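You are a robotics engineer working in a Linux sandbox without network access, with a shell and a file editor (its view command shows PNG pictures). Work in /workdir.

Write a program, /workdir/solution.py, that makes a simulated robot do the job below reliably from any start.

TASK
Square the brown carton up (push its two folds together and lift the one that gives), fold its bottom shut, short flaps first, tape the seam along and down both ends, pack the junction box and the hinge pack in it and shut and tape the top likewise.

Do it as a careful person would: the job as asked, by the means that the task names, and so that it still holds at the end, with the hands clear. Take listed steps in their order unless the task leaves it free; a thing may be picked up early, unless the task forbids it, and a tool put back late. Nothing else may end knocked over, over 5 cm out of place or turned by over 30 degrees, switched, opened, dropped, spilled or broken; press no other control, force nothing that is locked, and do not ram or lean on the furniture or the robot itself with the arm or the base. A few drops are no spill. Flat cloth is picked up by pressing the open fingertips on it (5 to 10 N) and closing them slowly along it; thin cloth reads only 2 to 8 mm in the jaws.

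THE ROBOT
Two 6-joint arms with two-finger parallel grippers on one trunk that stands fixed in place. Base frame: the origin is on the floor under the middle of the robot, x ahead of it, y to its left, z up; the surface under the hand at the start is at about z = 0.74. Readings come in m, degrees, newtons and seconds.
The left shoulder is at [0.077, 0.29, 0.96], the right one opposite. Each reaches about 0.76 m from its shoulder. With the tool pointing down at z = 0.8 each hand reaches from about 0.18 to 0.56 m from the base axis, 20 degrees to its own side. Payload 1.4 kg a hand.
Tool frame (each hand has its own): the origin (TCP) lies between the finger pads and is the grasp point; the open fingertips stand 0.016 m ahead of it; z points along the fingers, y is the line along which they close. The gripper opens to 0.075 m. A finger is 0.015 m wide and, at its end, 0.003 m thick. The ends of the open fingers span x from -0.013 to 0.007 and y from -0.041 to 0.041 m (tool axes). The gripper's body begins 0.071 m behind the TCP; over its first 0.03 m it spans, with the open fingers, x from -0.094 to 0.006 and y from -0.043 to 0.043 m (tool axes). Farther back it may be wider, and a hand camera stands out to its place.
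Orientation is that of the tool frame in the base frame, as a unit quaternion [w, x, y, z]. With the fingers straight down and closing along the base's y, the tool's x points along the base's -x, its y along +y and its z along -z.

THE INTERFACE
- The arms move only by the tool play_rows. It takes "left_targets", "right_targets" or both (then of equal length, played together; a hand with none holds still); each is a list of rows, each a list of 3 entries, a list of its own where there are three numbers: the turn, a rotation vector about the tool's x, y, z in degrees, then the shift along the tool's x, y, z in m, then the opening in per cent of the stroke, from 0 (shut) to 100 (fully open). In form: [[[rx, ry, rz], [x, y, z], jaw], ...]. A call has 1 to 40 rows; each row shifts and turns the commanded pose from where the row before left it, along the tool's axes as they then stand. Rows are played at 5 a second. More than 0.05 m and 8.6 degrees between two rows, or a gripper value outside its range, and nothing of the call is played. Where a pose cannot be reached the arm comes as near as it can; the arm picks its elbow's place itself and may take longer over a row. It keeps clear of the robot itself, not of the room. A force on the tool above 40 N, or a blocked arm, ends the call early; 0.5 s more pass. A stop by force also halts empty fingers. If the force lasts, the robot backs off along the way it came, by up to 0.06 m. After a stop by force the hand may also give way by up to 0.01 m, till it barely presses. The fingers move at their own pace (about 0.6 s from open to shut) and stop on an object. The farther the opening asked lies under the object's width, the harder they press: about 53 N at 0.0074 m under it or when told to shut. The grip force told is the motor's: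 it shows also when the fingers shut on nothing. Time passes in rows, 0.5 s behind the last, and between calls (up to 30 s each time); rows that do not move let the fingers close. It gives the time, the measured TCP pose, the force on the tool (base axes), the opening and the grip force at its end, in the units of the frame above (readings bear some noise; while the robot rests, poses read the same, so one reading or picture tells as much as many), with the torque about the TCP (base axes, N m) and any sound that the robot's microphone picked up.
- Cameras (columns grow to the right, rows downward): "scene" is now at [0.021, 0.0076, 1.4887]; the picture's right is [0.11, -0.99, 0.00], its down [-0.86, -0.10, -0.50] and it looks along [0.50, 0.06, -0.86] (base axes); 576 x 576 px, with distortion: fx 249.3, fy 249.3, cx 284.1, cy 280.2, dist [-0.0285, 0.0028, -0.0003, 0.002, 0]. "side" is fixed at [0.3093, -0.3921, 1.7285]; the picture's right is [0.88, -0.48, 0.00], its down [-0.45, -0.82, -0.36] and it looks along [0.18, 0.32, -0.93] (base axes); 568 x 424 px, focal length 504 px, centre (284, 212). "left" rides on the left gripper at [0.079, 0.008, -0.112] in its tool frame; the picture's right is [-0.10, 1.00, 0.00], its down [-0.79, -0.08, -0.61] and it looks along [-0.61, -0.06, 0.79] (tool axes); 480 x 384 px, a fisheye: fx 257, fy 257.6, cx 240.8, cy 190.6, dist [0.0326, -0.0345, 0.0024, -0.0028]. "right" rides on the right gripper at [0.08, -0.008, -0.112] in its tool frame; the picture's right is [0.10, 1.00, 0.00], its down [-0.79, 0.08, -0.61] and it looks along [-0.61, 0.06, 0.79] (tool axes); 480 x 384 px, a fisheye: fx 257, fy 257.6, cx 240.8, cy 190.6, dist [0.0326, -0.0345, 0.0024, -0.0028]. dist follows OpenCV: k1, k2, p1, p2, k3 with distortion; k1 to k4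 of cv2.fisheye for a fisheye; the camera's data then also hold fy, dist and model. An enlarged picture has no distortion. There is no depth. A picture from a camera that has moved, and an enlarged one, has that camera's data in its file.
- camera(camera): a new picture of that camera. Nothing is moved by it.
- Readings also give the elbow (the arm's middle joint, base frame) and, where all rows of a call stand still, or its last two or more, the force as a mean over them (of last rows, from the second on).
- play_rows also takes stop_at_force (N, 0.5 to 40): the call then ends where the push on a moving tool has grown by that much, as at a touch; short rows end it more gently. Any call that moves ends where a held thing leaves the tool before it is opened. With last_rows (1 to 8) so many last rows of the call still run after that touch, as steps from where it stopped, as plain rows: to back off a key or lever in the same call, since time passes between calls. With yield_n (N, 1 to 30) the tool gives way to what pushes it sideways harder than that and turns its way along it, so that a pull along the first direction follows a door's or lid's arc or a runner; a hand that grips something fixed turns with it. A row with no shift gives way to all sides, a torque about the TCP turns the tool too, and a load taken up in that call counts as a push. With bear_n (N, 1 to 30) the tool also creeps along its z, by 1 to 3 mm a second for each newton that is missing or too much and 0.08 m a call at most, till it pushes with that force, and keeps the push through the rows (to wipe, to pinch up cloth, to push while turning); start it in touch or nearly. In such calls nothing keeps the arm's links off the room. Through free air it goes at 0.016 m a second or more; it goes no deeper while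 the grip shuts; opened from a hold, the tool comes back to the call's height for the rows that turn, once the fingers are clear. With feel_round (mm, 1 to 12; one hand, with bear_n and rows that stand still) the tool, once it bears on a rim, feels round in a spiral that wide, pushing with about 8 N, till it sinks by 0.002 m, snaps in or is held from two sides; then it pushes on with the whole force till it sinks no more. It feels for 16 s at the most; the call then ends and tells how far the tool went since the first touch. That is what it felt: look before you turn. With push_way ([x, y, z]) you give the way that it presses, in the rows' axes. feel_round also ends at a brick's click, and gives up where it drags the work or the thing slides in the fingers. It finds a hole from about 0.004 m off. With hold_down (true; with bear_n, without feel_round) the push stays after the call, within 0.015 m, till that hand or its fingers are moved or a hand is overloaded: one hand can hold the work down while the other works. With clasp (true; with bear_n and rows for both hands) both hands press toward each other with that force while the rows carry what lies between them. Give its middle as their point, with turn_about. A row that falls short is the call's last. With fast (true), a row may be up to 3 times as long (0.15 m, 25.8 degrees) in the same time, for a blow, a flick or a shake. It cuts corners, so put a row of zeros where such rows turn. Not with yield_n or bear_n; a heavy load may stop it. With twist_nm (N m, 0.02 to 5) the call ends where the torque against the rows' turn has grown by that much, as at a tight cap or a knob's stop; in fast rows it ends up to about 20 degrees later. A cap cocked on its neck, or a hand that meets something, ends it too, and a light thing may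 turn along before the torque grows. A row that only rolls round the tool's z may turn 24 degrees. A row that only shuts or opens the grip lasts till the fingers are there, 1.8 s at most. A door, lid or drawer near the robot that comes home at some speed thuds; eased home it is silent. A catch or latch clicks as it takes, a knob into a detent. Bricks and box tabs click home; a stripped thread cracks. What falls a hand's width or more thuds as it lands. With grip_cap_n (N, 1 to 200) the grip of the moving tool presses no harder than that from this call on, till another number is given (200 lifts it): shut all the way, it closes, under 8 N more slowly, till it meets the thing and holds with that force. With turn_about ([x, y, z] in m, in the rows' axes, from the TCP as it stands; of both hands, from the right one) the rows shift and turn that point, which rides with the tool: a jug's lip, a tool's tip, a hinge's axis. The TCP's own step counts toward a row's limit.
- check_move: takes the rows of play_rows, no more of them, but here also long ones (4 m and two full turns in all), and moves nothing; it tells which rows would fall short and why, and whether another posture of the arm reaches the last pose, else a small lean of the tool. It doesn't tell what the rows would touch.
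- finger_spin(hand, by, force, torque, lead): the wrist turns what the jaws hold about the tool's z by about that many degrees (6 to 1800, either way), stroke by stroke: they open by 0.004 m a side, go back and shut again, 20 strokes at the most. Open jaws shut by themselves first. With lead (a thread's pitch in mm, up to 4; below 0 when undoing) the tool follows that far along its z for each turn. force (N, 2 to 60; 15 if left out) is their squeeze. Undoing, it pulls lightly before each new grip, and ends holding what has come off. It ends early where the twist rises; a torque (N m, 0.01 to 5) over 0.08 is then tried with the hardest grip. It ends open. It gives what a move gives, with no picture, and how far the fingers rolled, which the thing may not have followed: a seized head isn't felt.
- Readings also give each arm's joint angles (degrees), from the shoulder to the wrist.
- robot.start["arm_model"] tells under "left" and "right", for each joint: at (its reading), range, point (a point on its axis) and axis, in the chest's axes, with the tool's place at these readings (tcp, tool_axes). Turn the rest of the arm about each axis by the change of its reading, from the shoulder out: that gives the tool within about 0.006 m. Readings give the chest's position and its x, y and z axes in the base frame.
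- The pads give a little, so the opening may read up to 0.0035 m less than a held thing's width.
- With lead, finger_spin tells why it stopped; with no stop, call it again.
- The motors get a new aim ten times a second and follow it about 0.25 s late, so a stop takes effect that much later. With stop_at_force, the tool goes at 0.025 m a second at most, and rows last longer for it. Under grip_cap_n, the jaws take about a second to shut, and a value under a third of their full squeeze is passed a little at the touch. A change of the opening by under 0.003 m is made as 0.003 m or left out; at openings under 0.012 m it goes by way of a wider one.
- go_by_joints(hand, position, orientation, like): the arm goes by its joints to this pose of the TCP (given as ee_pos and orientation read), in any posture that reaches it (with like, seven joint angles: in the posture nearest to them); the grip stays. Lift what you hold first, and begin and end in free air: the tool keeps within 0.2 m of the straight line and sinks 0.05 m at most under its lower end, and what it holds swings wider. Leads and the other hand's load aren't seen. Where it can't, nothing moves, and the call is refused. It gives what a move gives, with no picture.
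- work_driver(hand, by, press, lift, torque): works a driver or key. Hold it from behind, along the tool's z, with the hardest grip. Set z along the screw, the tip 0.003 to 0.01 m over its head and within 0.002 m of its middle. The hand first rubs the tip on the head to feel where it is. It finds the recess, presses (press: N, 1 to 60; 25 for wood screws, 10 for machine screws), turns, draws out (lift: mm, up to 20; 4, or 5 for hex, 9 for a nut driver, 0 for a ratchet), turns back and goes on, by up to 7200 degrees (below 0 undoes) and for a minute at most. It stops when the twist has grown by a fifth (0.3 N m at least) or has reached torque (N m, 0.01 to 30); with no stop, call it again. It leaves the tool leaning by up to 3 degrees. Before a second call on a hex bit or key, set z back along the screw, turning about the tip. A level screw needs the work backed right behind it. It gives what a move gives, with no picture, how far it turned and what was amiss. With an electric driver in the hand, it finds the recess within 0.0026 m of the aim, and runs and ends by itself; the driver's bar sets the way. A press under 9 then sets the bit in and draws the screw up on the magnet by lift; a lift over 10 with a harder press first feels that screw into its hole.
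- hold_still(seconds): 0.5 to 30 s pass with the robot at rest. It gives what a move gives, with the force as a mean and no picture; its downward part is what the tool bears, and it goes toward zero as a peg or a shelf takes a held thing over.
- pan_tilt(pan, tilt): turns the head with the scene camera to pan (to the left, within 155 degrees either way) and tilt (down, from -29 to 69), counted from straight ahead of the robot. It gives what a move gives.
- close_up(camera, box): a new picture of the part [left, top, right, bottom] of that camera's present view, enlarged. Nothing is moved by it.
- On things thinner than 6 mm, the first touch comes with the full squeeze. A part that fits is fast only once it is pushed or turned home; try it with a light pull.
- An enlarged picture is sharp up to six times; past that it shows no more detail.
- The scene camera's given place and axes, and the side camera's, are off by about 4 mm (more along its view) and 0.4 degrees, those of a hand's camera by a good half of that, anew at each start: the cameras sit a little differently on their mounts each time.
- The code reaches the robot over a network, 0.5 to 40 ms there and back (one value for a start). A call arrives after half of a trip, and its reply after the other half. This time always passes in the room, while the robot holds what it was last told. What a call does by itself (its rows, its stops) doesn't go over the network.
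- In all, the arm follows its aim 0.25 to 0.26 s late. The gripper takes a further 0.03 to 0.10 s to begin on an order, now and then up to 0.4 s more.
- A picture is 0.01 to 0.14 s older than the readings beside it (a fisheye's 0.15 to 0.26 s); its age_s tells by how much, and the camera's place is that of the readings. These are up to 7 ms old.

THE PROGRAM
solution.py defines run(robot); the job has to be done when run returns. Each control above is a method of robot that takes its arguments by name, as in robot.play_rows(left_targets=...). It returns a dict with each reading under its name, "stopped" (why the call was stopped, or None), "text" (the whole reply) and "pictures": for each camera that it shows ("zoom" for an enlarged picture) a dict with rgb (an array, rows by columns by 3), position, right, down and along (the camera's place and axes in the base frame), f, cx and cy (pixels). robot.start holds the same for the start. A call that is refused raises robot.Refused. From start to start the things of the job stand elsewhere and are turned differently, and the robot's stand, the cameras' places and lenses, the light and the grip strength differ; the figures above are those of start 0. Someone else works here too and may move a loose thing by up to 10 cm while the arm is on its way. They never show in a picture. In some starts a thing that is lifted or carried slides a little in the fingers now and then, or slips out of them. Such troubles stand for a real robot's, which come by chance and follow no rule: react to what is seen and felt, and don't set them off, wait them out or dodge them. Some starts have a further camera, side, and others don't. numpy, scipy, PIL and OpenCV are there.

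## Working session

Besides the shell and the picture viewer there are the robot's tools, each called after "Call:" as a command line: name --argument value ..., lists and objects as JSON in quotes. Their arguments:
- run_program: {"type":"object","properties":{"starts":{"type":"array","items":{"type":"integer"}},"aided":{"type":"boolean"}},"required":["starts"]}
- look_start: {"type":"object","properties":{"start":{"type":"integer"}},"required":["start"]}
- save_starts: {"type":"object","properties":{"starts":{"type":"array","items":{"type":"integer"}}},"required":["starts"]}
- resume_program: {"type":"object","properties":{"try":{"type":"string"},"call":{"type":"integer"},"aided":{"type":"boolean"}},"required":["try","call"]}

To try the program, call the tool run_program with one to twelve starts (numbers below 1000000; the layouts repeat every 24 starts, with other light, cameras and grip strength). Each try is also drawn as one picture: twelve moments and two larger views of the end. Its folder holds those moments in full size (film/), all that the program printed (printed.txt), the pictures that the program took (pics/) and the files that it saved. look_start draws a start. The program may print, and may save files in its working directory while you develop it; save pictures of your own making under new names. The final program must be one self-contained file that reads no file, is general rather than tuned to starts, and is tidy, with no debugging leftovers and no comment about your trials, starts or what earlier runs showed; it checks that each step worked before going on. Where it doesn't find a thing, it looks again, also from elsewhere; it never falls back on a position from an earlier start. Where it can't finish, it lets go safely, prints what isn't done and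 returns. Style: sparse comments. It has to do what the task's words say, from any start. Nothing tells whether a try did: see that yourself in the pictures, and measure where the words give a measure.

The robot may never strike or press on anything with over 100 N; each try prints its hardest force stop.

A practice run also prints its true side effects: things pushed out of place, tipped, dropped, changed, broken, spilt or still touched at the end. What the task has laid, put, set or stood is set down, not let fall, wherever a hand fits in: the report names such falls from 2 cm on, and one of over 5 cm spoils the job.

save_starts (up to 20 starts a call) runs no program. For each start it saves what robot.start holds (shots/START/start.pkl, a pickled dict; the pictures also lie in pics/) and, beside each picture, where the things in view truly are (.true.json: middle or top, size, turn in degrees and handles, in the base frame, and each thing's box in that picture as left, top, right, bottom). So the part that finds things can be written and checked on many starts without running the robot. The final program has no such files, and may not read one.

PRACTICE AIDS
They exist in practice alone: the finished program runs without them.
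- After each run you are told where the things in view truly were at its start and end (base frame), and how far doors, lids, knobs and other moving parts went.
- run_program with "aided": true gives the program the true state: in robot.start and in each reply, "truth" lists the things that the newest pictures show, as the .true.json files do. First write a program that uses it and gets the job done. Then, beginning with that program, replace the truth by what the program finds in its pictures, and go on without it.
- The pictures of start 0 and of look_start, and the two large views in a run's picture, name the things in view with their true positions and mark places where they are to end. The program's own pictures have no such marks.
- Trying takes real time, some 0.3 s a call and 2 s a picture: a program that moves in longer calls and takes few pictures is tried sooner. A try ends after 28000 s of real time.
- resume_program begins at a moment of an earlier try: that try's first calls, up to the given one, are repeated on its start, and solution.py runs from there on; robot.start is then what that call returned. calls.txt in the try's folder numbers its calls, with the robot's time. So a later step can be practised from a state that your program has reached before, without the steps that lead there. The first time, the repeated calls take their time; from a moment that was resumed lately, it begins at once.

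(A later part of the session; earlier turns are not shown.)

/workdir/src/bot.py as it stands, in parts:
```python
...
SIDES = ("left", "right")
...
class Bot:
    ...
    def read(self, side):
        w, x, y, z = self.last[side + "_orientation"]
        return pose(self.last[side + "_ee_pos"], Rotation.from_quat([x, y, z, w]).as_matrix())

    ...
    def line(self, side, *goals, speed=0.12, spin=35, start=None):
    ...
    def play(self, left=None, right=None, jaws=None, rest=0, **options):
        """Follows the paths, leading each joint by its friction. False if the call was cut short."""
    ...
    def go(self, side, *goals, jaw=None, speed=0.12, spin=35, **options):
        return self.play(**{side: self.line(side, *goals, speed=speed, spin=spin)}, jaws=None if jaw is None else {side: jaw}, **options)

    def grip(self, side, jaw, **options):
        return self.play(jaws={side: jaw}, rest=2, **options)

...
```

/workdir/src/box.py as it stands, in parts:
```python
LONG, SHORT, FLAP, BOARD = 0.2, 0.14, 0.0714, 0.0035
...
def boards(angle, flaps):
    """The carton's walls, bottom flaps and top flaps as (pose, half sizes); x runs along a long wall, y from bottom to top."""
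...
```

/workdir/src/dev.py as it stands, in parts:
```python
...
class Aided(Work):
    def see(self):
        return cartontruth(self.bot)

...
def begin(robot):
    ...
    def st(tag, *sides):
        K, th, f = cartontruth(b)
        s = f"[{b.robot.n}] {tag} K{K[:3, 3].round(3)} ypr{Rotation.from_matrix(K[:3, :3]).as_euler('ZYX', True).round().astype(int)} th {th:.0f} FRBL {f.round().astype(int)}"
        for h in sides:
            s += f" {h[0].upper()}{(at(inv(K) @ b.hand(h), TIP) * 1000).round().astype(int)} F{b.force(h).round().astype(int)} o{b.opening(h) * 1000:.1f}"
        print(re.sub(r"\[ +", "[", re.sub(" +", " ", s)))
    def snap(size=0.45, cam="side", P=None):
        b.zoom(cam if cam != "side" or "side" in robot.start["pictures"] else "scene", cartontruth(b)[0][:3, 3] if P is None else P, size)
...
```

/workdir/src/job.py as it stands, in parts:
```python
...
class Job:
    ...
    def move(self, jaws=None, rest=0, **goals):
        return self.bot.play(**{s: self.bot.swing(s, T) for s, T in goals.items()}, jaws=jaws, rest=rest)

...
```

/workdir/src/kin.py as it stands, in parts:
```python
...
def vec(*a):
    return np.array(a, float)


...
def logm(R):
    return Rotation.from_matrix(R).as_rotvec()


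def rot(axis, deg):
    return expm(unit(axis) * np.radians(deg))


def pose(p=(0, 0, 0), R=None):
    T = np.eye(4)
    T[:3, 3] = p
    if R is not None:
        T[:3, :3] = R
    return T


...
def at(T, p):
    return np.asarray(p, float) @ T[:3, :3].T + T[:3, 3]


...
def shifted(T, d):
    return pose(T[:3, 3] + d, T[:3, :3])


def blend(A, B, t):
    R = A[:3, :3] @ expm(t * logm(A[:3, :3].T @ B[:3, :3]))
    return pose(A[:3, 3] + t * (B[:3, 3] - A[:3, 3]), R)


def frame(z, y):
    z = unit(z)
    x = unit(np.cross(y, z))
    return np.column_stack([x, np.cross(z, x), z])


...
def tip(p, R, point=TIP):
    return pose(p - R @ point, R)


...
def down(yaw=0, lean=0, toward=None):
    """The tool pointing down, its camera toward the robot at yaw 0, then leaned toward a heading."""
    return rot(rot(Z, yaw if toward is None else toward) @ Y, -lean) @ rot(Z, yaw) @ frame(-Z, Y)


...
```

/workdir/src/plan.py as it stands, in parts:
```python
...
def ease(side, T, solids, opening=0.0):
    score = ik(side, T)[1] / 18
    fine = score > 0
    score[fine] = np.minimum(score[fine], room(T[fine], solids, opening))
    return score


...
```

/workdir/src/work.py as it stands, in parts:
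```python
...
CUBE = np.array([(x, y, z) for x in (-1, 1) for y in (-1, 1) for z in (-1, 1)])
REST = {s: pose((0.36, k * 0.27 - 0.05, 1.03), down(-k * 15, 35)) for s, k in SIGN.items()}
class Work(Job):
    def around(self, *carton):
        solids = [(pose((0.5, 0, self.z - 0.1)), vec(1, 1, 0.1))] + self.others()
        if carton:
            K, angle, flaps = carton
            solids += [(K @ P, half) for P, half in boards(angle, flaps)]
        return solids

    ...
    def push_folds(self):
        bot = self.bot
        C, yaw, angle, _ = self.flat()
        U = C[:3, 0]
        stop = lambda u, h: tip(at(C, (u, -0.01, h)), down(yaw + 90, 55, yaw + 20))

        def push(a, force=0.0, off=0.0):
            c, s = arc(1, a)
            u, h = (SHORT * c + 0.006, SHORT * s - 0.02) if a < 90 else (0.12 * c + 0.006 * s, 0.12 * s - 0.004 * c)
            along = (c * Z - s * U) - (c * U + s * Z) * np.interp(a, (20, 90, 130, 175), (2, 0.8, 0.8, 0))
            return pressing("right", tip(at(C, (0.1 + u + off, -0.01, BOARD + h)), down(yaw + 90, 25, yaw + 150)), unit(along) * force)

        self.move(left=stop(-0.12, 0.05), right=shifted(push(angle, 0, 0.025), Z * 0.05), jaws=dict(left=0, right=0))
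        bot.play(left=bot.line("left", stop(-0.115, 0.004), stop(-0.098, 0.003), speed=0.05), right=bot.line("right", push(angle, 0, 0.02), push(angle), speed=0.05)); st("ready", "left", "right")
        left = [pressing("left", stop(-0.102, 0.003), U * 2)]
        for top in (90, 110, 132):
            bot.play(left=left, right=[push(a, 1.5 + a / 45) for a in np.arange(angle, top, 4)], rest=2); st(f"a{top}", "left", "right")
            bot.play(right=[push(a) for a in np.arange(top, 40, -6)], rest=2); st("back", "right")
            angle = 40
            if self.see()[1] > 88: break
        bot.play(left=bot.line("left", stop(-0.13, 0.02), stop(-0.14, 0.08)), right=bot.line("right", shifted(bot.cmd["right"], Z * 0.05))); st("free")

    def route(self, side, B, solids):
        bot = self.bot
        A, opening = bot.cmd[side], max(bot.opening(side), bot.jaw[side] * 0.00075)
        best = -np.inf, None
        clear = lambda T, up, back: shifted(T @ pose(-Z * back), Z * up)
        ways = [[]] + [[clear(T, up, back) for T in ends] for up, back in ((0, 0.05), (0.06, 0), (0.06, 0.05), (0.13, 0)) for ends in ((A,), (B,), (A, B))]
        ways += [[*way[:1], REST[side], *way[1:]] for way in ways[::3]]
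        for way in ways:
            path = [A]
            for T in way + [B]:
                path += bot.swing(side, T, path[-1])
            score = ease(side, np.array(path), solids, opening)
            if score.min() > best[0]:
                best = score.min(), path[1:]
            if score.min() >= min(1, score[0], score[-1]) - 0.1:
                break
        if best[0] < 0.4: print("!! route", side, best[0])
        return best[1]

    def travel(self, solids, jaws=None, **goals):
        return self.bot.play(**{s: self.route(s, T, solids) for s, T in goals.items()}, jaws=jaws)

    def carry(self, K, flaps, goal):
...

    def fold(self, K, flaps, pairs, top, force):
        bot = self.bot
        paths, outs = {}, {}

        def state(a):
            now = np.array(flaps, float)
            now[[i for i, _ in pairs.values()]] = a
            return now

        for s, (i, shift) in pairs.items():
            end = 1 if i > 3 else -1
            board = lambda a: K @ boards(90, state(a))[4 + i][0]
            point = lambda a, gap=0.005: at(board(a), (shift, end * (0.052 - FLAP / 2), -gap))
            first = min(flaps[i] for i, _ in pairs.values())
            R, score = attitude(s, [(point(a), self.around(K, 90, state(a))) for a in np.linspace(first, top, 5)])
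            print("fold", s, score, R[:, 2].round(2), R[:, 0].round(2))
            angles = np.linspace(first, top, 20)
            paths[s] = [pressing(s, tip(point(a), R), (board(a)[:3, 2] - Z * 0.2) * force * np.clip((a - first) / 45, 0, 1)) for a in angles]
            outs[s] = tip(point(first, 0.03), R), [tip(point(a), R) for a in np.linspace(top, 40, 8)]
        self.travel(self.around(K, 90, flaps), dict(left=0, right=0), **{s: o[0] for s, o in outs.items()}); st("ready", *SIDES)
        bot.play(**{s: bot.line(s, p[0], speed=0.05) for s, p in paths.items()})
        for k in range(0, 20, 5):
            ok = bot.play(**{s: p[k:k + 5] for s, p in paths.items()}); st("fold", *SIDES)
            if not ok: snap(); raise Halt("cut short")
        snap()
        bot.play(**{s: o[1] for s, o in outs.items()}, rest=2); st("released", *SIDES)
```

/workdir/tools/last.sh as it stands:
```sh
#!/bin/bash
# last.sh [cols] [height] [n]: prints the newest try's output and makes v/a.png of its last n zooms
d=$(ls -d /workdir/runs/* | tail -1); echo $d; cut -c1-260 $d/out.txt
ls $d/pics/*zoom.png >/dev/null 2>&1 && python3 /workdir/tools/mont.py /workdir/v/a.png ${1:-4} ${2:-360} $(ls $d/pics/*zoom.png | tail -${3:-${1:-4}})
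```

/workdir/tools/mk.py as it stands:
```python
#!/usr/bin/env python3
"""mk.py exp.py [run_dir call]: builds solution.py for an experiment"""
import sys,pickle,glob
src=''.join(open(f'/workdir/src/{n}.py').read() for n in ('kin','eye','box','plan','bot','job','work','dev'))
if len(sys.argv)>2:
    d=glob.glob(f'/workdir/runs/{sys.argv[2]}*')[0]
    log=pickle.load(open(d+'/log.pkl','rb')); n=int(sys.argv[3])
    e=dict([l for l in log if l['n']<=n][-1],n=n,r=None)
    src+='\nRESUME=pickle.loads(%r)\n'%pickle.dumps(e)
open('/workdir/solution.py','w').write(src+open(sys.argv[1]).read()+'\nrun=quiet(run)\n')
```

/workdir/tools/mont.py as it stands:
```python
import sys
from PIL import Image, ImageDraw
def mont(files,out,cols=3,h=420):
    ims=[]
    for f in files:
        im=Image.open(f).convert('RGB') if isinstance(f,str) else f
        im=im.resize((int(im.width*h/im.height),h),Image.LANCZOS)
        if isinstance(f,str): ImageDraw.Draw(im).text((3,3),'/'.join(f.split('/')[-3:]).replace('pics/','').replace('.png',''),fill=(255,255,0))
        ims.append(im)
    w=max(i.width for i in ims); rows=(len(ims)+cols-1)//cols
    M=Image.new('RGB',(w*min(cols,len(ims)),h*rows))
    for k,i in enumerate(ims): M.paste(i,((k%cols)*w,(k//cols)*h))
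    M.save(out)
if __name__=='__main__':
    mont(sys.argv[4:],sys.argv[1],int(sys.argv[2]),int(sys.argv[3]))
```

```bash
cd /workdir && cat runs/045_start10/out.txt | cut -c1-220; sed -n '/def push_folds/,/def carry/p' runs/037_start10/solution.py | head -40; sed -n '/def square/,/def push_folds/p' runs/035_start10/solution.py | head -40; cat src/eye.py
```

```text
!! limit right -5.1 [ 42.  17.  70. -53.  28. -73.]
[44] lowered K[0.482 -0.017 0.844] ypr[-82 0 -13] th 10 FRBL [0 0 -11 0 2 0 -1 -2]
!! limit right -5.1 [ 42.  17.  70. -53.  28. -73.]
[46] free K[0.463 -0.026 0.822] ypr[-79 0 0] th 14 FRBL [0 0 -7 0 1 0 -1 -1]
[48] ready K[0.463 -0.026 0.822] ypr[-79 0 0] th 14 FRBL [0 0 -7 0 1 0 -1 -1] L[-97 -10 -68] F[-2 1 3] o0.0 R[241 -14 -62] F[4 0 -1] o0.0
[49] a90 K[0.468 -0.028 0.822] ypr[-78 0 0] th 93 FRBL [0 0 -7 0 1 0 -1 -1] L[-101 -10 -65] F[0 2 -1] o0.0 R[98 -19 43] F[5 -2 1] o0.0
[50] back K[0.467 -0.025 0.822] ypr[-79 0 0] th 39 FRBL [0 0 -7 0 1 0 -1 -1] R[212 -15 5] F[0 0 1] o0.0
[51] a110 K[0.467 -0.032 0.823] ypr[-80 0 0] th 112 FRBL [0 0 -7 0 1 0 -1 -1] L[-104 -14 -65] F[0 2 -2] o0.0 R[63 -21 34] F[0 -2 1] o0.0
[52] back K[0.469 -0.028 0.822] ypr[-80 0 0] th 53 FRBL [0 0 -7 0 1 0 -1 -1] R[204 -16 5] F[-1 0 1] o0.0
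[53] a132 K[0.472 -0.036 0.826] ypr[-83 1 2] th 125 FRBL [2 0 -7 0 1 0 -1 -1] L[-113 -19 -71] F[1 6 -2] o0.0 R[39 -26 22] F[-1 -6 8] o0.0
[54] back K[0.476 -0.028 0.822] ypr[-79 0 0] th 68 FRBL [1 0 -7 0 1 0 -1 -1] R[206 -24 1] F[0 0 1] o0.0
[55] free K[0.476 -0.028 0.822] ypr[-79 0 0] th 68 FRBL [1 0 -7 0 1 0 -1 -1]
    def push_folds(self):
        bot = self.bot
        C, yaw, angle, _ = self.flat()
        U = C[:3, 0]
        stop = lambda u, h: tip(at(C, (u, -0.01, h)), down(yaw + 90, 55, yaw + 20))

        def push(a, force=0.0, off=0.0):
            c, s = arc(1, a)
            u, h = (SHORT * c + 0.006, SHORT * s - 0.02) if a < 90 else (0.12 * c + 0.006 * s, 0.12 * s - 0.004 * c)
            along = (c * Z - s * U) - (c * U + s * Z) * np.interp(a, (20, 90, 130, 175), (2, 0.8, 0.8, 0))
            return pressing("right", tip(at(C, (0.1 + u + off, -0.01, BOARD + h)), down(yaw + 90, 25, yaw + 150)), unit(along) * force)

        self.move(left=stop(-0.12, 0.05), right=shifted(push(angle, 0, 0.025), Z * 0.05), jaws=dict(left=0, right=0))
        bot.play(left=bot.line("left", stop(-0.115, 0.004), stop(-0.098, 0.003), speed=0.05), right=bot.line("right", push(angle, 0, 0.02), push(angle), speed=0.05)); st("ready", "left", "right")
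        for a in (45, 60, 75, 90, 105, 120, 130, 145, 160, 170, 178):
            left = pressing("left", stop(-0.102, 0.003), U * 2) if a <= 120 else stop(-0.13 if a == 130 else -0.27, 0.004 if a == 130 else 0.05)
            bot.play(left=bot.line("left", left), right=bot.line("right", push(a, 1.5 + a / 45), speed=0.05), rest=1); st(f"a{a}", "left", "right")
            if a in (120, 178): snap()
        bot.go("right", *[push(a, (a - 80) / 25) for a in range(170, 75, -10)], push(80, 0, 0.04), speed=0.06, rest=2); st("free", "right")
        snap()




import copy, pickle, time, os, json
np.set_printoptions(precision=4, suppress=True, linewidth=200)


class Counter:
    def __init__(self, robot, n):
        self._r, self.n, self.start, self.Refused = robot, n, robot.start, robot.Refused

    def __getattr__(self, name):
        f = getattr(self._r, name)
        def call(**k):
            self.n += 1
            return f(**k)
        return call


    def square(self):
        bot = self.bot
        C, yaw, _, flaps = self.flat()
        U = C[:3, 0]
        u, v, h = at(inv(C) @ bot.hand("right"), ORIGIN); print(u, v, h)
        pinch = lambda u, v, h, lean: pose(at(C, (u, v, h)), down(yaw + 180, lean, yaw + 90))
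        stop = lambda u, h, a=0: tip(at(C, (u, -0.02, h)), down(yaw + 80, np.interp(a, (30, 100), (32, 55)), np.interp(a, (30, 100), (-45, -75))))
        self.move(left=stop(-0.085, 0.05))
        bot.go("left", stop(-0.085, 0.005), speed=0.05)

        def opened(a, push=20):
            c, s = arc(SHORT, a)
            return pressing("right", pinch(u - SHORT + c, v, 0.048 + s, np.interp(a, (0, 45), (50, 58))), (c * Z - s * U) * push + Z, ORIGIN)

        for a in (15, 30, 45, 60, 75, 90, 100, 110, 118):
            bot.play(left=bot.line("left", stop(np.interp(a, (45, 90), (-0.088, -0.085)), 0.005, a)), right=bot.line("right", opened(a), speed=0.05), rest=1); st(f"lift{a}", "left", "right")
        snap()
        bot.play(left=bot.line("left", stop(-0.15, 0.02, a), speed=0.05), right=bot.line("right", opened(95, 0), speed=0.05), rest=1); st("relax", "right")
        bot.go("right", shifted(bot.cmd["right"], -Z * 0.008), rest=1); st("down", "right")
        bot.grip("right", 60); st("open", "right")
        bot.go("right", bot.cmd["right"] @ pose(-Z * 0.06), rest=2); st("off", "right")
        snap()




import copy, pickle, time, os, json
np.set_printoptions(precision=4, suppress=True, linewidth=200)


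class Counter:
    def __init__(self, robot, n):
        self._r, self.n, self.start, self.Refused = robot, n, robot.start, robot.Refused

    def __getattr__(self, name):
        f = getattr(self._r, name)
        def call(**k):
            self.n += 1
            return f(**k)
        return call


def view(cam):
    return pose(cam["position"], frame(cam["along"], cam["down"]))


def placed(cam, T):
    return dict(cam, position=T[:3, 3], right=T[:3, 0], down=T[:3, 1], along=T[:3, 2])


def project(cam, P):
    x, y, z = np.moveaxis(at(inv(view(cam)), P), -1, 0)
    if cam.get("model") == "fisheye":
        r = np.hypot(x, y) + 1e-12
        t = np.minimum(np.arctan2(r, z), 1.3)
        s = t * np.polyval([*cam["dist"][::-1], 1], t * t) / r
        x, y = x * s, y * s
    else:
        x, y = x / z, y / z
        if "dist" in cam:
            k1, k2, p1, p2, k3 = cam["dist"]
            r = x * x + y * y
            s = np.polyval([k3, k2, k1, 1], r)
            x, y = x * s + 2 * p1 * x * y + p2 * (r + 2 * x * x), y * s + p1 * (r + 2 * y * y) + 2 * p2 * x * y
    return np.stack([cam["cx"] + cam["f"] * x, cam["cy"] + cam.get("fy", cam["f"]) * y], -1) - 0.5


def sample(cam, P, image=None):
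    """The picture's colours at a grid of points, and where it shows them."""
    uv = project(cam, P).astype(np.float32)
    image = cam["rgb"] if image is None else image
    h, w = image.shape[:2]
    seen = (uv[..., 0] > 1) & (uv[..., 0] < w - 2) & (uv[..., 1] > 1) & (uv[..., 1] < h - 2)
    if cam.get("model") == "fisheye":
        seen &= np.hypot(uv[..., 0] - cam["cx"], uv[..., 1] - cam["cy"]) < cam["f"]
    return cv2.remap(image, uv[..., 0], uv[..., 1], cv2.INTER_LINEAR, borderMode=cv2.BORDER_REPLICATE), seen


CELL = 0.00125
CORNER = vec(0.1, -0.85)


def grid(z):
    x, y = np.meshgrid(CORNER[0] + CELL * np.arange(680), CORNER[1] + CELL * np.arange(1120), indexing="ij")
    return np.stack([x, y, np.full_like(x, z)], -1)


def mosaic(cams, z):
    G = grid(z)
    top = np.zeros(G.shape, np.uint8)
    for cam in cams:
        image, seen = sample(cam, G)
        top[seen] = image[seen]
    return top


def grain(rgb):
    g = np.log(rgb.astype(np.float32).sum(-1) + 20)
    return np.clip(cv2.GaussianBlur(g, (0, 0), 1.2) - cv2.GaussianBlur(g, (0, 0), 5), -0.08, 0.08)


def nudged(T, d):
    return pose(T[:3, 3] + d[:3], expm(d[3:6]) @ T[:3, :3])


def locate(cam, top, z, usable, reaches=(44, 8, 3)):
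    """Matches a hand picture to the table's grain: the camera as it truly stands, table points and their pixels."""
    G, ref, half = grid(z), grain(top), 16
    for reach in reaches:
        image, seen = sample(cam, G)
        ray = G - cam["position"]
        seen &= np.linalg.norm(ray, axis=-1) < 2.2 * abs(ray[0, 0, 2])
        good = cv2.erode((seen & usable).astype(np.uint8), np.ones((2 * half, 2 * half), np.uint8))
        mine, m = grain(image), half + reach
        a, b = [], []
        for i in range(m, G.shape[0] - m, 14):
            for j in range(m, G.shape[1] - m, 14):
                if not good[i, j]:
                    continue
                score = cv2.matchTemplate(ref[i - m:i + m + 1, j - m:j + m + 1], mine[i - half:i + half + 1, j - half:j + half + 1], cv2.TM_CCOEFF_NORMED)
                p, q = np.unravel_index(score.argmax(), score.shape)
                if score[p, q] > (0.55 if reach > 10 else 0.75) and 0 < p < 2 * reach and 0 < q < 2 * reach:
                    peak = [(s[2] - s[0]) / (4 * s[1] - 2 * s[0] - 2 * s[2] + 1e-9) for s in (score[p - 1:p + 2, q], score[p, q - 1:q + 2])]
                    a.append(G[i, j])
                    b.append(G[i, j] + CELL * vec(p - reach + peak[0], q - reach + peak[1], 0))
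        if len(a) < 15:
            return None
        a, b = np.array(a), np.array(b)
        keep = cv2.findHomography(a[:, :2] * 1000, b[:, :2] * 1000, cv2.RANSAC, 3 if reach > 10 else 1.2)[1].ravel() > 0
        if keep.sum() < 15:
            return None
        points, pixels, V = b[keep], project(cam, a[keep]), view(cam)
        fit = least_squares(lambda d: np.r_[(project(placed(cam, nudged(V, d)), points) - pixels).ravel(), d[:3] * 50, d[3:] * 10], np.zeros(6), loss="soft_l1")
        cam = placed(cam, nudged(V, fit.x))
    return cam, points, pixels


def calibrate(scene, z, shots):
    """Fits the scene camera's place, the table's height, the joints' offsets and the hand cameras' mounts to matched pictures."""
    spread = np.r_[[0.004] * 3, [0.007] * 3, 0.01, ([0.012, 0.012, 0.02, 0.05, 0.04, 0.05] + [0.002] * 3 + [0.004] * 3) * 2,
                   ([0.001] * 3 + [0.006] * 3) * len(shots)]

    def errors(x):
        out, eye = [x / spread], scene["position"] + x[:3]
        for i, (side, q, mount, cam, points, pixels) in enumerate(shots):
            arm, some = x[7 + 12 * SIDES.index(side):], slice(None, None, len(points) // 30 + 1)
            ray = (points[some] - scene["position"]) @ expm(x[3:6]).T
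            T = nudged(fk(side, q + arm[:6] + droop(q)), x[31 + 6 * i:]) @ nudged(mount, arm[6:])
            out.append((project(placed(cam, T), eye + ray * (z + x[6] - eye[2]) / ray[:, 2:]) - pixels[some]).ravel() / 0.35)
        return np.concatenate(out)

    x = least_squares(errors, np.zeros(len(spread)), x_scale=spread, loss="soft_l1", f_scale=3, max_nfev=12).x
    return placed(scene, nudged(view(scene), x)), z + x[6], dict(left=x[7:19], right=x[19:31])
```

View /workdir/start0/pics/000_side.png

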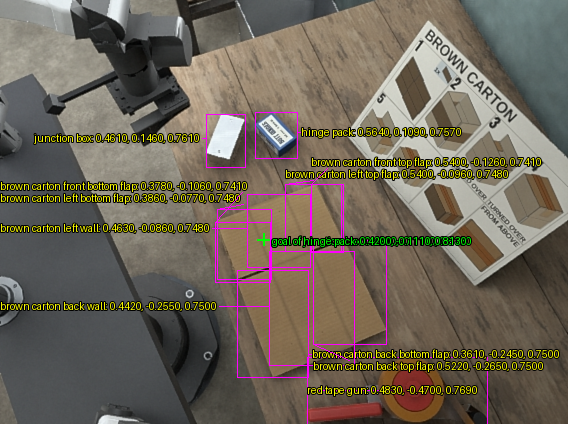

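```bash
cd /workdir && python3 - <<'E'
s=open('src/work.py').read()
a=s.index("        for top in (90, 110, 132):"); b=s.index("    def route(")
s=s[:a]+'''        bot.play(left=left, right=[push(a, 1.5 + a / 45) for a in np.arange(angle, 120, 4)]); st("a120", "left", "right")
        angles = np.linspace(120, 142, 8)
        bot.play(left=[stop(u, 0.003) for u in np.linspace(-0.104, -0.125, 8)], right=[push(a, 1.5 + a / 45) for a in angles], rest=2); st("top", "left", "right")
        snap()
        bot.play(right=[push(a) for a in np.arange(135, 75, -6)] + [push(80, 0, 0.02)], rest=2); st("back", "right")
        bot.play(left=bot.line("left", stop(-0.15, 0.02), stop(-0.16, 0.08)), right=bot.line("right", shifted(bot.cmd["right"], Z * 0.05))); st("free")

'''+s[b:]
open('src/work.py','w').write(s)
E
cat > exp/e27.py <<'E'

def run(robot):
    b,j=begin(robot)
    j.push_folds()
    K,th,f=j.see()
    if abs(th-90)>6: return
    j.carry(K,f,pose((0.47,-0.06,0),rot(Z,-100)@rot(X,-90)))
    K,th,f=j.see()
    j.fold(K,f,dict(left=(3,0),right=(1,0)),125,4)
    K,th,f=j.see()
    j.fold(K,f,dict(left=(0,-0.02),right=(2,-0.02)),92,6)
    snap()
E
python3 tools/mk.py exp/e27.py 045 55
```

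```text
(no output)
```

Call:
resume_program --try "045_start10" --call 55 --aided true

```text
start 10: the program ran to its end; ended at 121 s after 8 calls; force stops 0; side effects: none; picture: runs/046_start10/film.png
truly, at the start (base frame, m): brown carton middle [0.485, -0.015, 0.75], turned -84.0 degrees; junction box middle [0.399, 0.188, 0.769], turned -84.0 degrees; brown carton inside top [0.446, -0.019, 0.822], turned -84.0 degrees; hinge pack middle [0.544, 0.283, 0.765], turned 23.0 degrees; brown carton right bottom flap middle [0.425, -0.192, 0.753], turned to -0.0 degrees (shut 90.0, open 0.0); red tape gun middle [0.555, -0.399, 0.777], turned 6.0 degrees; brown carton back bottom flap middle [0.418, -0.162, 0.759], turned to 0.0 degrees (shut 90.0, open 0.0); brown carton back wall middle [0.499, -0.154, 0.759], turned to 178.0 degrees (shut 90.0, open 0.0)
truly, at the end (base frame, m): brown carton middle [0.479, -0.014, 0.75], turned -81.0 degrees; junction box middle [0.392, 0.347, 0.769], turned -85.0 degrees; brown carton inside top [0.44, -0.021, 0.822], turned -81.0 degrees; hinge pack middle [0.544, 0.283, 0.765], turned 23.0 degrees; brown carton left wall middle [0.464, 0.078, 0.822], turned to 83.2 degrees (shut 90.0, open 0.0); brown carton left bottom flap middle [0.387, 0.066, 0.822], turned to 0.0 degrees (shut 90.0, open 0.0); brown carton right wall middle [0.496, -0.123, 0.821], turned to 83.2 degrees (shut 90.0, open 0.0); brown carton left top flap middle [0.54, 0.091, 0.822], turned to -1.2 degrees (shut 90.0, open 0.0); brown carton right bottom flap middle [0.42, -0.135, 0.821], turned to -0.0 degrees (shut 90.0, open 0.0); brown carton right top flap middle [0.572, -0.11, 0.821], turned to 1.1 degrees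 (shut 90.0, open 0.0); brown carton back wall middle [0.481, -0.03, 0.893], turned to 96.8 degrees (shut 90.0, open 0.0); brown carton back bottom flap middle [0.401, -0.043, 0.897], turned to -7.0 degrees (shut 90.0, open 0.0); brown carton back top flap middle [0.562, -0.018, 0.894], turned to -1.1 degrees (shut 90.0, open 0.0); brown carton front bottom flap middle [0.398, -0.027, 0.751], turned to 1.3 degrees (shut 90.0, open 0.0); brown carton front top flap middle [0.559, -0.001, 0.751], turned to 1.1 degrees (shut 90.0, open 0.0); red tape gun middle [0.555, -0.399, 0.777], turned 6.0 degrees
truly, parts that move: brown carton right bottom flap turns from 90 (shut) to 0 (open) degrees: -0 at the start, -0 to -0 on the way, -0 at the end; brown carton back bottom flap turns from 90 (shut) to 0 (open) degrees: 0 at the start, -19.3 to 0 on the way, -7 at the end; brown carton back wall turns from 90 (shut) to 0 (open) degrees: 178 at the start, 45 to 178 on the way, 96.8 at the end; brown carton left wall turns from 90 (shut) to 0 (open) degrees: 45.9 at the start, 9.6 to 135 on the way, 83.2 at the end; brown carton left bottom flap turns from 90 (shut) to 0 (open) degrees: 0 at the start, 0 to 0 on the way, 0 at the end; brown carton left top flap turns from 90 (shut) to 0 (open) degrees: -1.4 at the start, -1.6 to -1.2 on the way, -1.2 at the end; brown carton front bottom flap turns from 90 (shut) to 0 (open) degrees: 0 at the start, 0 to 2.1 on the way, 1.3 at the end; brown carton front top flap turns from 90 (shut) to 0 (open) degrees: 2.6 at the start, 1.1 to 2.6 on the way, 1.1 at the end
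```

```bash
cd /workdir && tools/last.sh 3 400 3
```

```text
/workdir/runs/046_start10
[57] ready K[0.476 -0.029 0.822] ypr[-79 0 0] th 67 FRBL [1 0 -7 0 1 0 -1 -1] L[-99 -8 -65] F[-2 0 2] o0.0 R[157 -11 35] F[4 1 1] o0.0
[58] a120 K[0.476 -0.039 0.823] ypr[-83 0 0] th 119 FRBL [1 0 -7 0 1 0 -1 -1] L[-108 -9 -62] F[1 2 -2] o0.0 R[50 -15 26] F[0 -5 5] o0.0
[59] top K[0.475 -0.035 0.827] ypr[-83 2 1] th 135 FRBL [1 0 -7 0 1 0 -1 -1] L[-132 -18 -84] F[5 -1 -4] o0.0 R[27 -16 8] F[-3 -7 12] o0.0
[62] back K[0.479 -0.014 0.822] ypr[-81 0 0] th 83 FRBL [1 0 -7 0 1 1 -1 -1] R[167 -11 48] F[-5 0 -1] o0.0
[63] free K[0.479 -0.014 0.822] ypr[-81 0 0] th 83 FRBL [1 0 -7 0 1 1 -1 -1]
```

View /workdir/v/a.png

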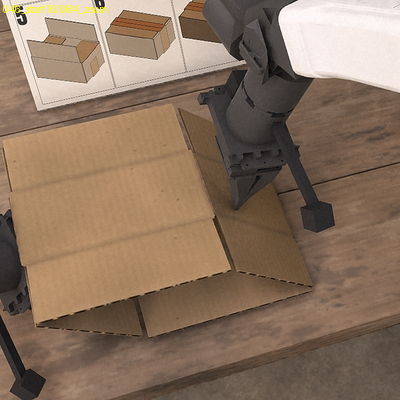

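```bash
cd /workdir && cut -c1-200 runs/037_start10/out.txt; tail -30 runs/037_start10/calls.txt | cut -c1-100
```

```text
[69] ready K[0.51 -0.069 0.822] ypr[-108 0 0] th 34 FRBL [1 0 -5 1 1 0 -1 -1] L[-97 -9 -66] F[5 1 1] o0.0 R[220 -9 -10] F[-3 0 1] o0.0
[70] a45 K[0.51 -0.067 0.822] ypr[-108 0 0] th 42 FRBL [1 0 -5 1 1 0 -1 -1] L[-93 -10 -62] F[0 1 2] o0.0 R[201 -12 8] F[0 -1 -1] o0.0
[71] a60 K[0.511 -0.067 0.822] ypr[-108 0 0] th 56 FRBL [1 0 -5 1 1 0 -1 -1] L[-95 -10 -61] F[-1 3 2] o0.0 R[174 -12 29] F[-1 -2 -1] o0.0
[72] a75 K[0.51 -0.069 0.822] ypr[-108 0 0] th 73 FRBL [1 0 -5 1 1 0 -1 -1] L[-98 -10 -61] F[-1 3 1] o0.0 R[136 -13 44] F[-4 -3 0] o0.0
[73] a90 K[0.508 -0.072 0.822] ypr[-108 0 0] th 90 FRBL [1 0 -5 1 1 0 -1 -1] L[-101 -10 -61] F[-1 3 1] o0.0 R[100 -14 46] F[-4 -3 0] o0.0
[74] a105 K[0.506 -0.074 0.822] ypr[-109 0 0] th 106 FRBL [1 0 -5 1 1 0 -1 -1] L[-104 -10 -62] F[-2 2 -1] o0.0 R[70 -14 39] F[-5 -3 0] o0.0
[75] a120 K[0.505 -0.076 0.823] ypr[-110 0 0] th 118 FRBL [1 0 -5 1 1 0 -1 -1] L[-107 -10 -63] F[0 2 0] o0.0 R[49 -15 27] F[-6 -4 3] o0.0
[78] a130 K[0.512 -0.057 0.822] ypr[-110 0 0] th 124 FRBL [1 0 -5 1 1 1 -1 -1] L[-124 -11 -68] F[-6 0 2] o0.0 R[45 -14 15] F[-4 -3 3] o0.0
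!! limit left -16.8 [  3.  78. -59.  72.  55.  22.]
[79] a145 K[0.517 -0.048 0.822] ypr[-110 0 0] th 135 FRBL [1 0 -5 1 1 1 -1 -1] L[-238 -48 -31] F[6 1 -1] o0.0 R[35 -14 -2] F[-5 -3 6] o0.0
!! limit left -16.8 [  3.  78. -59.  72.  55.  22.]
[80] a160 K[0.536 -0.025 0.822] ypr[-109 0 0] th 135 FRBL [1 0 -5 1 1 1 -1 -1] L[-210 -58 -31] F[6 1 -2] o0.0 R[36 -15 -3] F[-5 -4 13] o0.0
!! limit left -16.8 [  3.  78. -59.  72.  55.  22.]
[81] a170 K[0.55 -0.011 0.822] ypr[-109 0 0] th 135 FRBL [1 0 -5 1 1 1 -1 -1] L[-192 -66 -31] F[6 1 -1] o0.0 R[37 -15 -4] F[-6 -5 17] o0.0
!! limit left -16.8 [  3.  78. -59.  72.  55.  22.]
[82] a178 K[0.562 0.001 0.822] ypr[-109 0 0] th 135 FRBL [1 0 -5 1 1 1 -1 -1] L[-177 -73 -31] F[5 2 -2] o0.0 R[39 -15 -6] F[-5 -5 20] o0.0
[84] free K[0.561 0.003 0.822] ypr[-110 0 0] th 90 FRBL [1 0 -5 1 1 1 -1 -1] R[255 -31 42] F[3 0 0] o0.0
56 88.8 s play_rows
57 99.3 s hold_still
58 101.8 s play_rows
59 103.5 s play_rows
60 104.8 s play_rows
61 106.3 s play_rows
62 108.3 s play_rows
63 110.0 s play_rows
64 111.7 s play_rows
65 142.2 s hold_still
66 142.9 s play_rows
67 148.2 s play_rows
68 149.6 s play_rows
69 151.9 s play_rows
70 153.4 s play_rows
71 154.9 s play_rows
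72 156.5 s play_rows
73 158.0 s play_rows
74 159.3 s play_rows
75 160.6 s play_rows
76 160.6 s camera
77 160.6 s close_up
78 161.8 s play_rows
79 163.9 s play_rows
80 165.4 s play_rows
81 166.8 s play_rows
82 167.9 s play_rows
83 167.9 s close_up
84 174.0 s play_rows
85 174.0 s close_up
```

```bash
cd /workdir && sed -i 's/right=\[push(a, 1.5 + a \/ 45) for a in angles\], rest=2); st("top"/right=[push(a, 1.5 + a \/ 45) for a in angles], rest=25); st("top"/' src/work.py && python3 tools/mk.py exp/e27.py 045 55
```

```text
(no output)
```

Call:
resume_program --try "045_start10" --call 55 --aided true

```text
start 10: the program ran to its end; ended at 138 s after 16 calls; force stops 0; side effects: carton right is still touched; carton left is still touched; carton left bottom is still touched; picture: runs/047_start10/film.png
truly, at the start (base frame, m): brown carton middle [0.485, -0.015, 0.75], turned -84.0 degrees; junction box middle [0.399, 0.188, 0.769], turned -84.0 degrees; brown carton inside top [0.446, -0.019, 0.822], turned -84.0 degrees; hinge pack middle [0.544, 0.283, 0.765], turned 23.0 degrees; brown carton right bottom flap middle [0.425, -0.192, 0.753], turned to -0.0 degrees (shut 90.0, open 0.0); red tape gun middle [0.555, -0.399, 0.777], turned 6.0 degrees; brown carton back bottom flap middle [0.418, -0.162, 0.759], turned to 0.0 degrees (shut 90.0, open 0.0); brown carton back wall middle [0.499, -0.154, 0.759], turned to 178.0 degrees (shut 90.0, open 0.0)
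truly, at the end (base frame, m): brown carton middle [0.486, -0.029, 0.802], turned -91.0 degrees; junction box middle [0.392, 0.347, 0.769], turned -85.0 degrees; brown carton inside top [0.446, -0.066, 0.863], turned -91.0 degrees; hinge pack middle [0.544, 0.283, 0.765], turned 23.0 degrees; brown carton left wall middle [0.487, 0.058, 0.927], turned to 122.3 degrees (shut 90.0, open 0.0); brown carton left bottom flap middle [0.409, 0.059, 0.927], turned to 0.0 degrees (shut 90.0, open 0.0); brown carton right wall middle [0.485, -0.116, 0.822], turned to 122.3 degrees (shut 90.0, open 0.0); brown carton right bottom flap middle [0.408, -0.115, 0.821], turned to -0.0 degrees (shut 90.0, open 0.0); brown carton left top flap middle [0.564, 0.058, 0.927], turned to -1.2 degrees (shut 90.0, open 0.0); brown carton back wall middle [0.486, -0.029, 0.946], turned to 57.7 degrees (shut 90.0, open 0.0); brown carton right top flap middle [0.562, -0.116, 0.821], turned to 1.1 degrees (shut 90.0, open 0.0); brown carton back bottom flap middle [0.405, -0.031, 0.949], turned to -7.0 degrees (shut 90.0, open 0.0); brown carton front bottom flap middle [0.405, -0.029, 0.803], turned to 1.3 degrees (shut 90.0, open 0.0); brown carton back top flap middle [0.567, -0.03, 0.946], turned to -1.1 degrees (shut 90.0, open 0.0); brown carton front top flap middle [0.567, -0.03, 0.803], turned to 1.3 degrees (shut 90.0, open 0.0); red tape gun middle [0.555, -0.399, 0.777], turned 6.0 degrees
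truly, parts that move: brown carton right bottom flap turns from 90 (shut) to 0 (open) degrees: -0 at the start, -0 to -0 on the way, -0 at the end; brown carton back bottom flap turns from 90 (shut) to 0 (open) degrees: 0 at the start, -7 to 0 on the way, -7 at the end; brown carton back wall turns from 90 (shut) to 0 (open) degrees: 178 at the start, 45 to 178 on the way, 57.7 at the end; brown carton left wall turns from 90 (shut) to 0 (open) degrees: 67.9 at the start, 67.1 to 135 on the way, 122.3 at the end; brown carton left bottom flap turns from 90 (shut) to 0 (open) degrees: 0 at the start, 0 to 0 on the way, 0 at the end; brown carton right wall turns from 90 (shut) to 0 (open) degrees: 67.9 at the start, 67.1 to 135 on the way, 122.3 at the end; brown carton left top flap turns from 90 (shut) to 0 (open) degrees: -1.2 at the start, -1.2 to -1.2 on the way, -1.2 at the end; brown carton right top flap turns from 90 (shut) to 0 (open) degrees: 1.1 at the start, 1.1 to 1.1 on the way, 1.1 at the end
```

```bash
cd /workdir && tools/last.sh 3 400 3
```

```text
/workdir/runs/047_start10
[57] ready K[0.476 -0.029 0.822] ypr[-79 0 0] th 67 FRBL [1 0 -7 0 1 1 -1 -1] L[-99 -9 -65] F[-2 0 2] o0.0 R[158 -11 37] F[4 1 1] o0.0
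[58] a120 K[0.475 -0.038 0.823] ypr[-83 0 1] th 120 FRBL [1 0 -7 0 1 1 -1 -1] L[-108 -10 -63] F[1 2 -2] o0.0 R[50 -15 25] F[0 -5 5] o0.0
[59] top K[0.475 -0.035 0.827] ypr[-83 2 1] th 135 FRBL [1 0 -7 0 1 1 -1 -1] L[-133 -18 -83] F[4 0 -3] o0.0 R[27 -16 8] F[0 -7 13] o0.0
[62] back K[0.479 -0.017 0.822] ypr[-80 0 0] th 90 FRBL [1 0 -7 0 1 1 -1 -1] R[164 -11 48] F[-5 0 -1] o0.0
[63] free K[0.479 -0.017 0.822] ypr[-80 0 0] th 90 FRBL [1 0 -7 0 1 1 -1 -1]
grip left 0.08403633585896479 (np.int64(2), np.int64(34), np.int64(1))
grip right 1.021346461313714 (np.int64(1), np.int64(34), np.int64(0))
!! route left 0.0755277348568454
[64] beside K[0.479 -0.017 0.822] ypr[-80 0 0] th 90 FRBL [1 0 -7 0 1 1 -1 -1] L[-130 -3 0] F[0 0 1] o49.3 R[126 -4 -4] F[0 0 1] o49.0
[65] touch K[0.48 -0.016 0.822] ypr[-81 0 0] th 90 FRBL [1 0 -7 0 1 1 -1 -1] L[-104 -1 2] F[-2 2 3] o49.3 R[108 0 -3] F[1 -2 2] o49.0
[66] clasp K[0.48 -0.016 0.822] ypr[-81 0 0] th 90 FRBL [1 0 -7 0 1 1 -1 -1] L[-102 -2 3] F[-3 10 2] o49.6 R[105 -3 -5] F[2 -10 2] o49.0
[68] way K[0.483 -0.03 0.842] ypr[-82 11 -2] th 101 FRBL [1 0 -7 0 1 1 -1 -1] L[-116 -1 1] F[-2 8 -1] o49.3 R[87 -4 29] F[3 -7 -2] o49.0
[69] way K[0.481 -0.046 0.851] ypr[-85 20 0] th 110 FRBL [1 0 -7 0 1 1 -1 -1] L[-127 -1 -4] F[-1 7 -1] o49.6 R[65 2 43] F[0 -5 -3] o49.0
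[70] way K[0.486 -0.067 0.863] ypr[-91 32 0] th 122 FRBL [1 0 -7 0 1 1 -1 -1] L[-126 -26 -37] F[-2 1 -2] o49.3 R[31 -6 46] F[0 -1 -2] o49.3
Traceback (most recent call last):
  File "solution.py", line 737, in run
    fn(robot)
    ~~^^^^^^^
  File "solution.py", line 822, in run
    j.carry(K,f,pose((0.47,-0.06,0),rot(Z,-100)@rot(X,-90)))
    ~~~~~~~^^^^^^^^^^^^^^^^^^^^^^^^^^^^^^^^^^^^^^^^^^^^^^^^^
  File "solution.py", line 609, in carry
    if np.linalg.norm((self.see()[0] - way[:-1][k:k + 3][-1])[:3, 3]) > 0.04: snap(); raise Halt("lost")
                                                                                      ^^^^^^^^^^^^^^^^^^
<run_path>.Halt: lost
```

View /workdir/v/a.png

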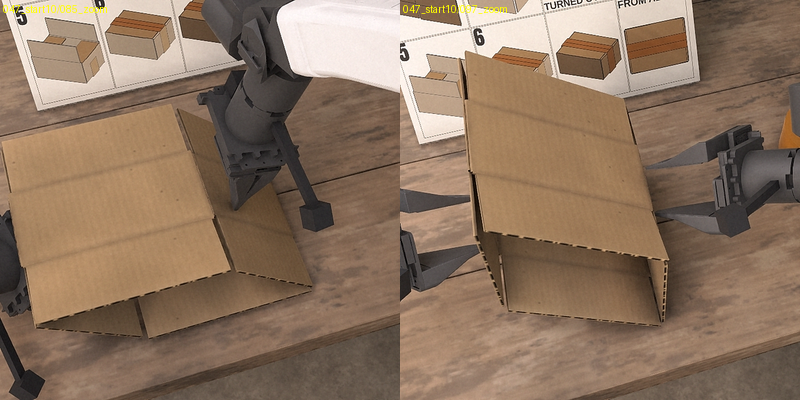

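```bash
cd /workdir && python3 - <<'E'
s=open('src/work.py').read()
b=s.index("    def fold(")
s=s[:b]+'''    def flight(self, K, flaps, goal, height=0.02):
        corners = np.concatenate([at(P, half * CUBE) for P, half in boards(90, flaps)])
        over = lambda T, h: shifted(T, Z * (self.z + h - at(T, corners)[:, 2].min()))
        steps = 2 + int(max(np.degrees(np.linalg.norm(logm(goal[:3, :3] @ K[:3, :3].T))) / 5, np.linalg.norm((goal - K)[:2, 3]) / 0.012))
        return [K] + [over(blend(K, goal, t), height) for t in np.linspace(0, 1, steps)] + [over(goal, -0.002)]

    def lift_by_flap(self, K, flaps, goal, among):
        bot = self.bot
        way, best = self.flight(K, flaps, goal), (-9,)
        for i in among:
            (B, half), end = boards(90, flaps)[4 + i], 1 if i > 3 else -1
            options = [(s, g, k) for s in np.arange(-0.06, 0.07, 0.02) if abs(s) < half[0] - 0.02 for g in range(-50, 60, 10) for k in (1, -1)]
            grips = np.array([B @ pose((s, end * (FLAP / 2 - 0.018), 0), frame(rot(Z, g) @ Y * -end, k * Z)) for s, g, k in options])
            solids = lambda T: [S for n, S in enumerate(self.around(T, 90, flaps)[::-1]) if n != 7 - i]
            for side in SIDES:
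                score = np.min([ease(side, T @ grips, solids(T), 0.01) for T in way[::3] + way[-1:]]
                               + [ease(side, T @ grips @ pose(-Z * 0.045), solids(T), 0.03) for T in (K, way[-1])], 0)
                score = np.minimum(score, 1) - [abs(s) * 2 + abs(g) / 500 for s, g, _ in options]
                print(i, side, score.max().round(2), options[score.argmax()])
                best = max(best, (score.max(), side, i, grips[score.argmax()]))
        _, side, i, G = best
        self.travel(self.around(K, 90, flaps), {side: 40}, **{**REST, side: K @ G @ pose(-Z * 0.06)})
        bot.go(side, K @ G, speed=0.06, rest=1); st("at", side)
        bot.grip(side, 0, grip_cap_n=40); st("pinch", side)
        bot.go(side, way[1], speed=0.05); st("up", side)
        bot.play(**{side: [T @ G for T in way[1:-1]]}); st("over", side)
        bot.go(side, way[-1] @ G, speed=0.04, rest=1); st("down", side)
        bot.grip(side, 40)
        bot.go(side, way[-1] @ G @ pose(-Z * 0.055)); st("free", side)

'''.replace("bot.go(side, way[1], speed","bot.go(side, way[1] @ G, speed")+s[b:]
s=s.replace('''        snap()
        bot.play(**{s: o[1] for s, o in outs.items()}, rest=2)''','''        snap()
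        self.robot.hold_still(seconds=5)
        bot.play(**{s: o[1] for s, o in outs.items()}, rest=2)''')
open('src/work.py','w').write(s)
E
cat > exp/e28.py <<'E'

def run(robot):
    b,j=begin(robot)
    K,th,f=j.see()
    j.lift_by_flap(K,f,pose((0.44,-0.06,0),rot(Z,-95)@rot(X,-90)),range(4))
    snap()
    K,th,f=j.see()
    if K[2,1]>-0.98: return
    j.fold(K,f,dict(left=(3,0),right=(1,0)),125,4)
    snap()
E
python3 tools/mk.py exp/e28.py 047 63
```

```text
(no output)
```

Call:
resume_program --try "047_start10" --call 63 --aided true

```text
start 10: the program ran to its end; ended at 143 s after 10 calls; force stops 0; side effects: carton right bottom is still touched; picture: runs/048_start10/film.png
truly, at the start (base frame, m): brown carton middle [0.485, -0.015, 0.75], turned -84.0 degrees; junction box middle [0.399, 0.188, 0.769], turned -84.0 degrees; brown carton inside top [0.446, -0.019, 0.822], turned -84.0 degrees; hinge pack middle [0.544, 0.283, 0.765], turned 23.0 degrees; brown carton right bottom flap middle [0.425, -0.192, 0.753], turned to -0.0 degrees (shut 90.0, open 0.0); red tape gun middle [0.555, -0.399, 0.777], turned 6.0 degrees; brown carton back bottom flap middle [0.418, -0.162, 0.759], turned to 0.0 degrees (shut 90.0, open 0.0); brown carton back wall middle [0.499, -0.154, 0.759], turned to 178.0 degrees (shut 90.0, open 0.0)
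truly, at the end (base frame, m): brown carton middle [0.436, -0.017, 0.857], turned -93.0 degrees; junction box middle [0.392, 0.347, 0.769], turned -85.0 degrees; brown carton inside top [0.481, -0.027, 0.925], turned -93.0 degrees; hinge pack middle [0.544, 0.283, 0.765], turned 23.0 degrees; brown carton right bottom flap middle [0.455, -0.146, 0.944], turned to -1.0 degrees (shut 90.0, open 0.0); brown carton back bottom flap middle [0.522, -0.066, 0.992], turned to -4.0 degrees (shut 90.0, open 0.0); brown carton right wall middle [0.492, -0.139, 0.876], turned to 77.7 degrees (shut 90.0, open 0.0); brown carton back wall middle [0.558, -0.06, 0.919], turned to 102.3 degrees (shut 90.0, open 0.0); brown carton front bottom flap middle [0.398, -0.023, 0.929], turned to 1.3 degrees (shut 90.0, open 0.0); brown carton left bottom flap middle [0.466, 0.057, 0.968], turned to 0.0 degrees (shut 90.0, open 0.0); brown carton right top flap middle [0.529, -0.133, 0.809], turned to 1.1 degrees (shut 90.0, open 0.0); brown carton back top flap middle [0.597, -0.054, 0.848], turned to -1.1 degrees (shut 90.0, open 0.0); brown carton left wall middle [0.503, 0.063, 0.9], turned to 77.7 degrees (shut 90.0, open 0.0); brown carton front top flap middle [0.479, -0.011, 0.788], turned to 8.5 degrees (shut 90.0, open 0.0); brown carton left top flap middle [0.54, 0.069, 0.832], turned to -1.2 degrees (shut 90.0, open 0.0); red tape gun middle [0.555, -0.399, 0.777], turned 6.0 degrees
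truly, parts that move: brown carton right bottom flap turns from 90 (shut) to 0 (open) degrees: -0 at the start, -1 to 0.7 on the way, -1 at the end; brown carton back bottom flap turns from 90 (shut) to 0 (open) degrees: 0 at the start, -9.9 to 2.2 on the way, -4 at the end; brown carton back wall turns from 90 (shut) to 0 (open) degrees: 178 at the start, 45 to 178 on the way, 102.3 at the end; brown carton left wall turns from 90 (shut) to 0 (open) degrees: 67.9 at the start, 67.1 to 135 on the way, 77.7 at the end; brown carton left bottom flap turns from 90 (shut) to 0 (open) degrees: 0 at the start, 0 to 0 on the way, 0 at the end; brown carton right wall turns from 90 (shut) to 0 (open) degrees: 67.9 at the start, 67.1 to 135 on the way, 77.7 at the end; brown carton left top flap turns from 90 (shut) to 0 (open) degrees: -1.2 at the start, -1.2 to -1.2 on the way, -1.2 at the end; brown carton right top flap turns from 90 (shut) to 0 (open) degrees: 1.1 at the start, 1 to 1.1 on the way, 1.1 at the end
```

```bash
cd /workdir && tools/last.sh 3 400 3
```

```text
/workdir/runs/048_start10
0 left -1.19 (np.float64(0.060000000000000026), -20, -1)
0 right -1.38 (np.float64(1.3877787807814457e-17), -20, -1)
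1 left -2.37 (np.float64(-0.039999999999999994), -20, 1)
1 right -1.25 (np.float64(0.020000000000000018), 10, 1)
2 left -0.56 (np.float64(-0.039999999999999994), 50, 1)
2 right -0.39 (np.float64(-0.06), -50, -1)
3 left -1.6 (np.float64(0.04000000000000002), -10, -1)
3 right -1.89 (np.float64(0.04000000000000002), 0, -1)
!! route right -0.17429280238512518
!! limit right -3.1 [ -2.  34.  66. -91. -62.  87.]
!! limit right -1.0 [  8.  38.  58. -89. -51.  90.]
[65] at K[0.501 0.016 0.822] ypr[-86 0 0] th 90 FRBL [1 1 -7 0 1 1 -1 -1] R[87 -108 75] F[-2 0 2] o30.1
!! limit right -1.0 [  8.  38.  58. -89. -51.  90.]
[66] pinch K[0.503 0.016 0.822] ypr[-85 0 0] th 90 FRBL [1 1 -4 0 1 1 -1 -1] R[86 -108 75] F[-2 -1 3] o2.6
[67] up K[0.494 0.016 0.828] ypr[-85 -1 -3] th 90 FRBL [1 1 -6 0 1 1 -1 -1] R[88 -108 78] F[1 0 -4] o2.6
[68] over K[0.509 -0.011 0.88 ] ypr[-95 1 -65] th 86 FRBL [1 1 -10 0 10 1 -1 -1] R[96 -114 90] F[-1 0 7] o2.9
[69] down K[0.514 -0.014 0.881] ypr[-94 2 -68] th 88 FRBL [1 1 2 0 11 1 -1 -1] R[90 -115 76] F[4 -1 12] o3.5
[71] free K[0.5 -0.024 0.89 ] ypr[-93 6 -62] th 78 FRBL [1 -1 -4 0 8 1 -1 -1] R[116 -105 83] F[-5 1 2] o29.4
```

View /workdir/v/a.png

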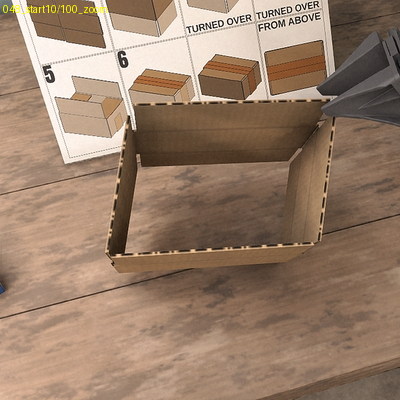

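```bash
cd /workdir && sed -i 's/                print(i, side, score.max().round(2), options\[score.argmax()\])//; s/        _, side, i, G = best/        _, side, i, G = best; print("pinch plan", best[:3])\n        if best[0] < -0.1: raise Halt("no grip")/' src/work.py && cat > exp/e29.py <<'E'

def run(robot):
    b,j=begin(robot)
    R=down(-20,40,-20)
    j.move(left=tip(vec(0.34,0.02,1.0),R),jaws=dict(left=0))
    b.go("left",tip(vec(0.36,0.0,0.93),R),tip(vec(0.40,0.0,0.935),R),speed=0.06); st("touch","left")
    b.go("right",b.cmd["right"]@pose(-Z*0.06)); st("off")
    b.go("left",tip(vec(0.48,-0.01,0.95),R),speed=0.04,rest=3); st("push","left")
    b.go("left",tip(vec(0.42,0.03,1.0),R))
    K,th,f=j.see()
    if K[2,1]>-0.98: snap(); return
    j.lift_by_flap(K,f,pose((0.44,-0.06,0),rot(Z,-100)@rot(X,-90)),range(4))
    snap()
    K,th,f=j.see()
    if K[2,1]>-0.98: return
    j.fold(K,f,dict(left=(3,0),right=(1,0)),125,4)
    snap()
E
python3 tools/mk.py exp/e29.py 048 71
```

```text
(no output)
```

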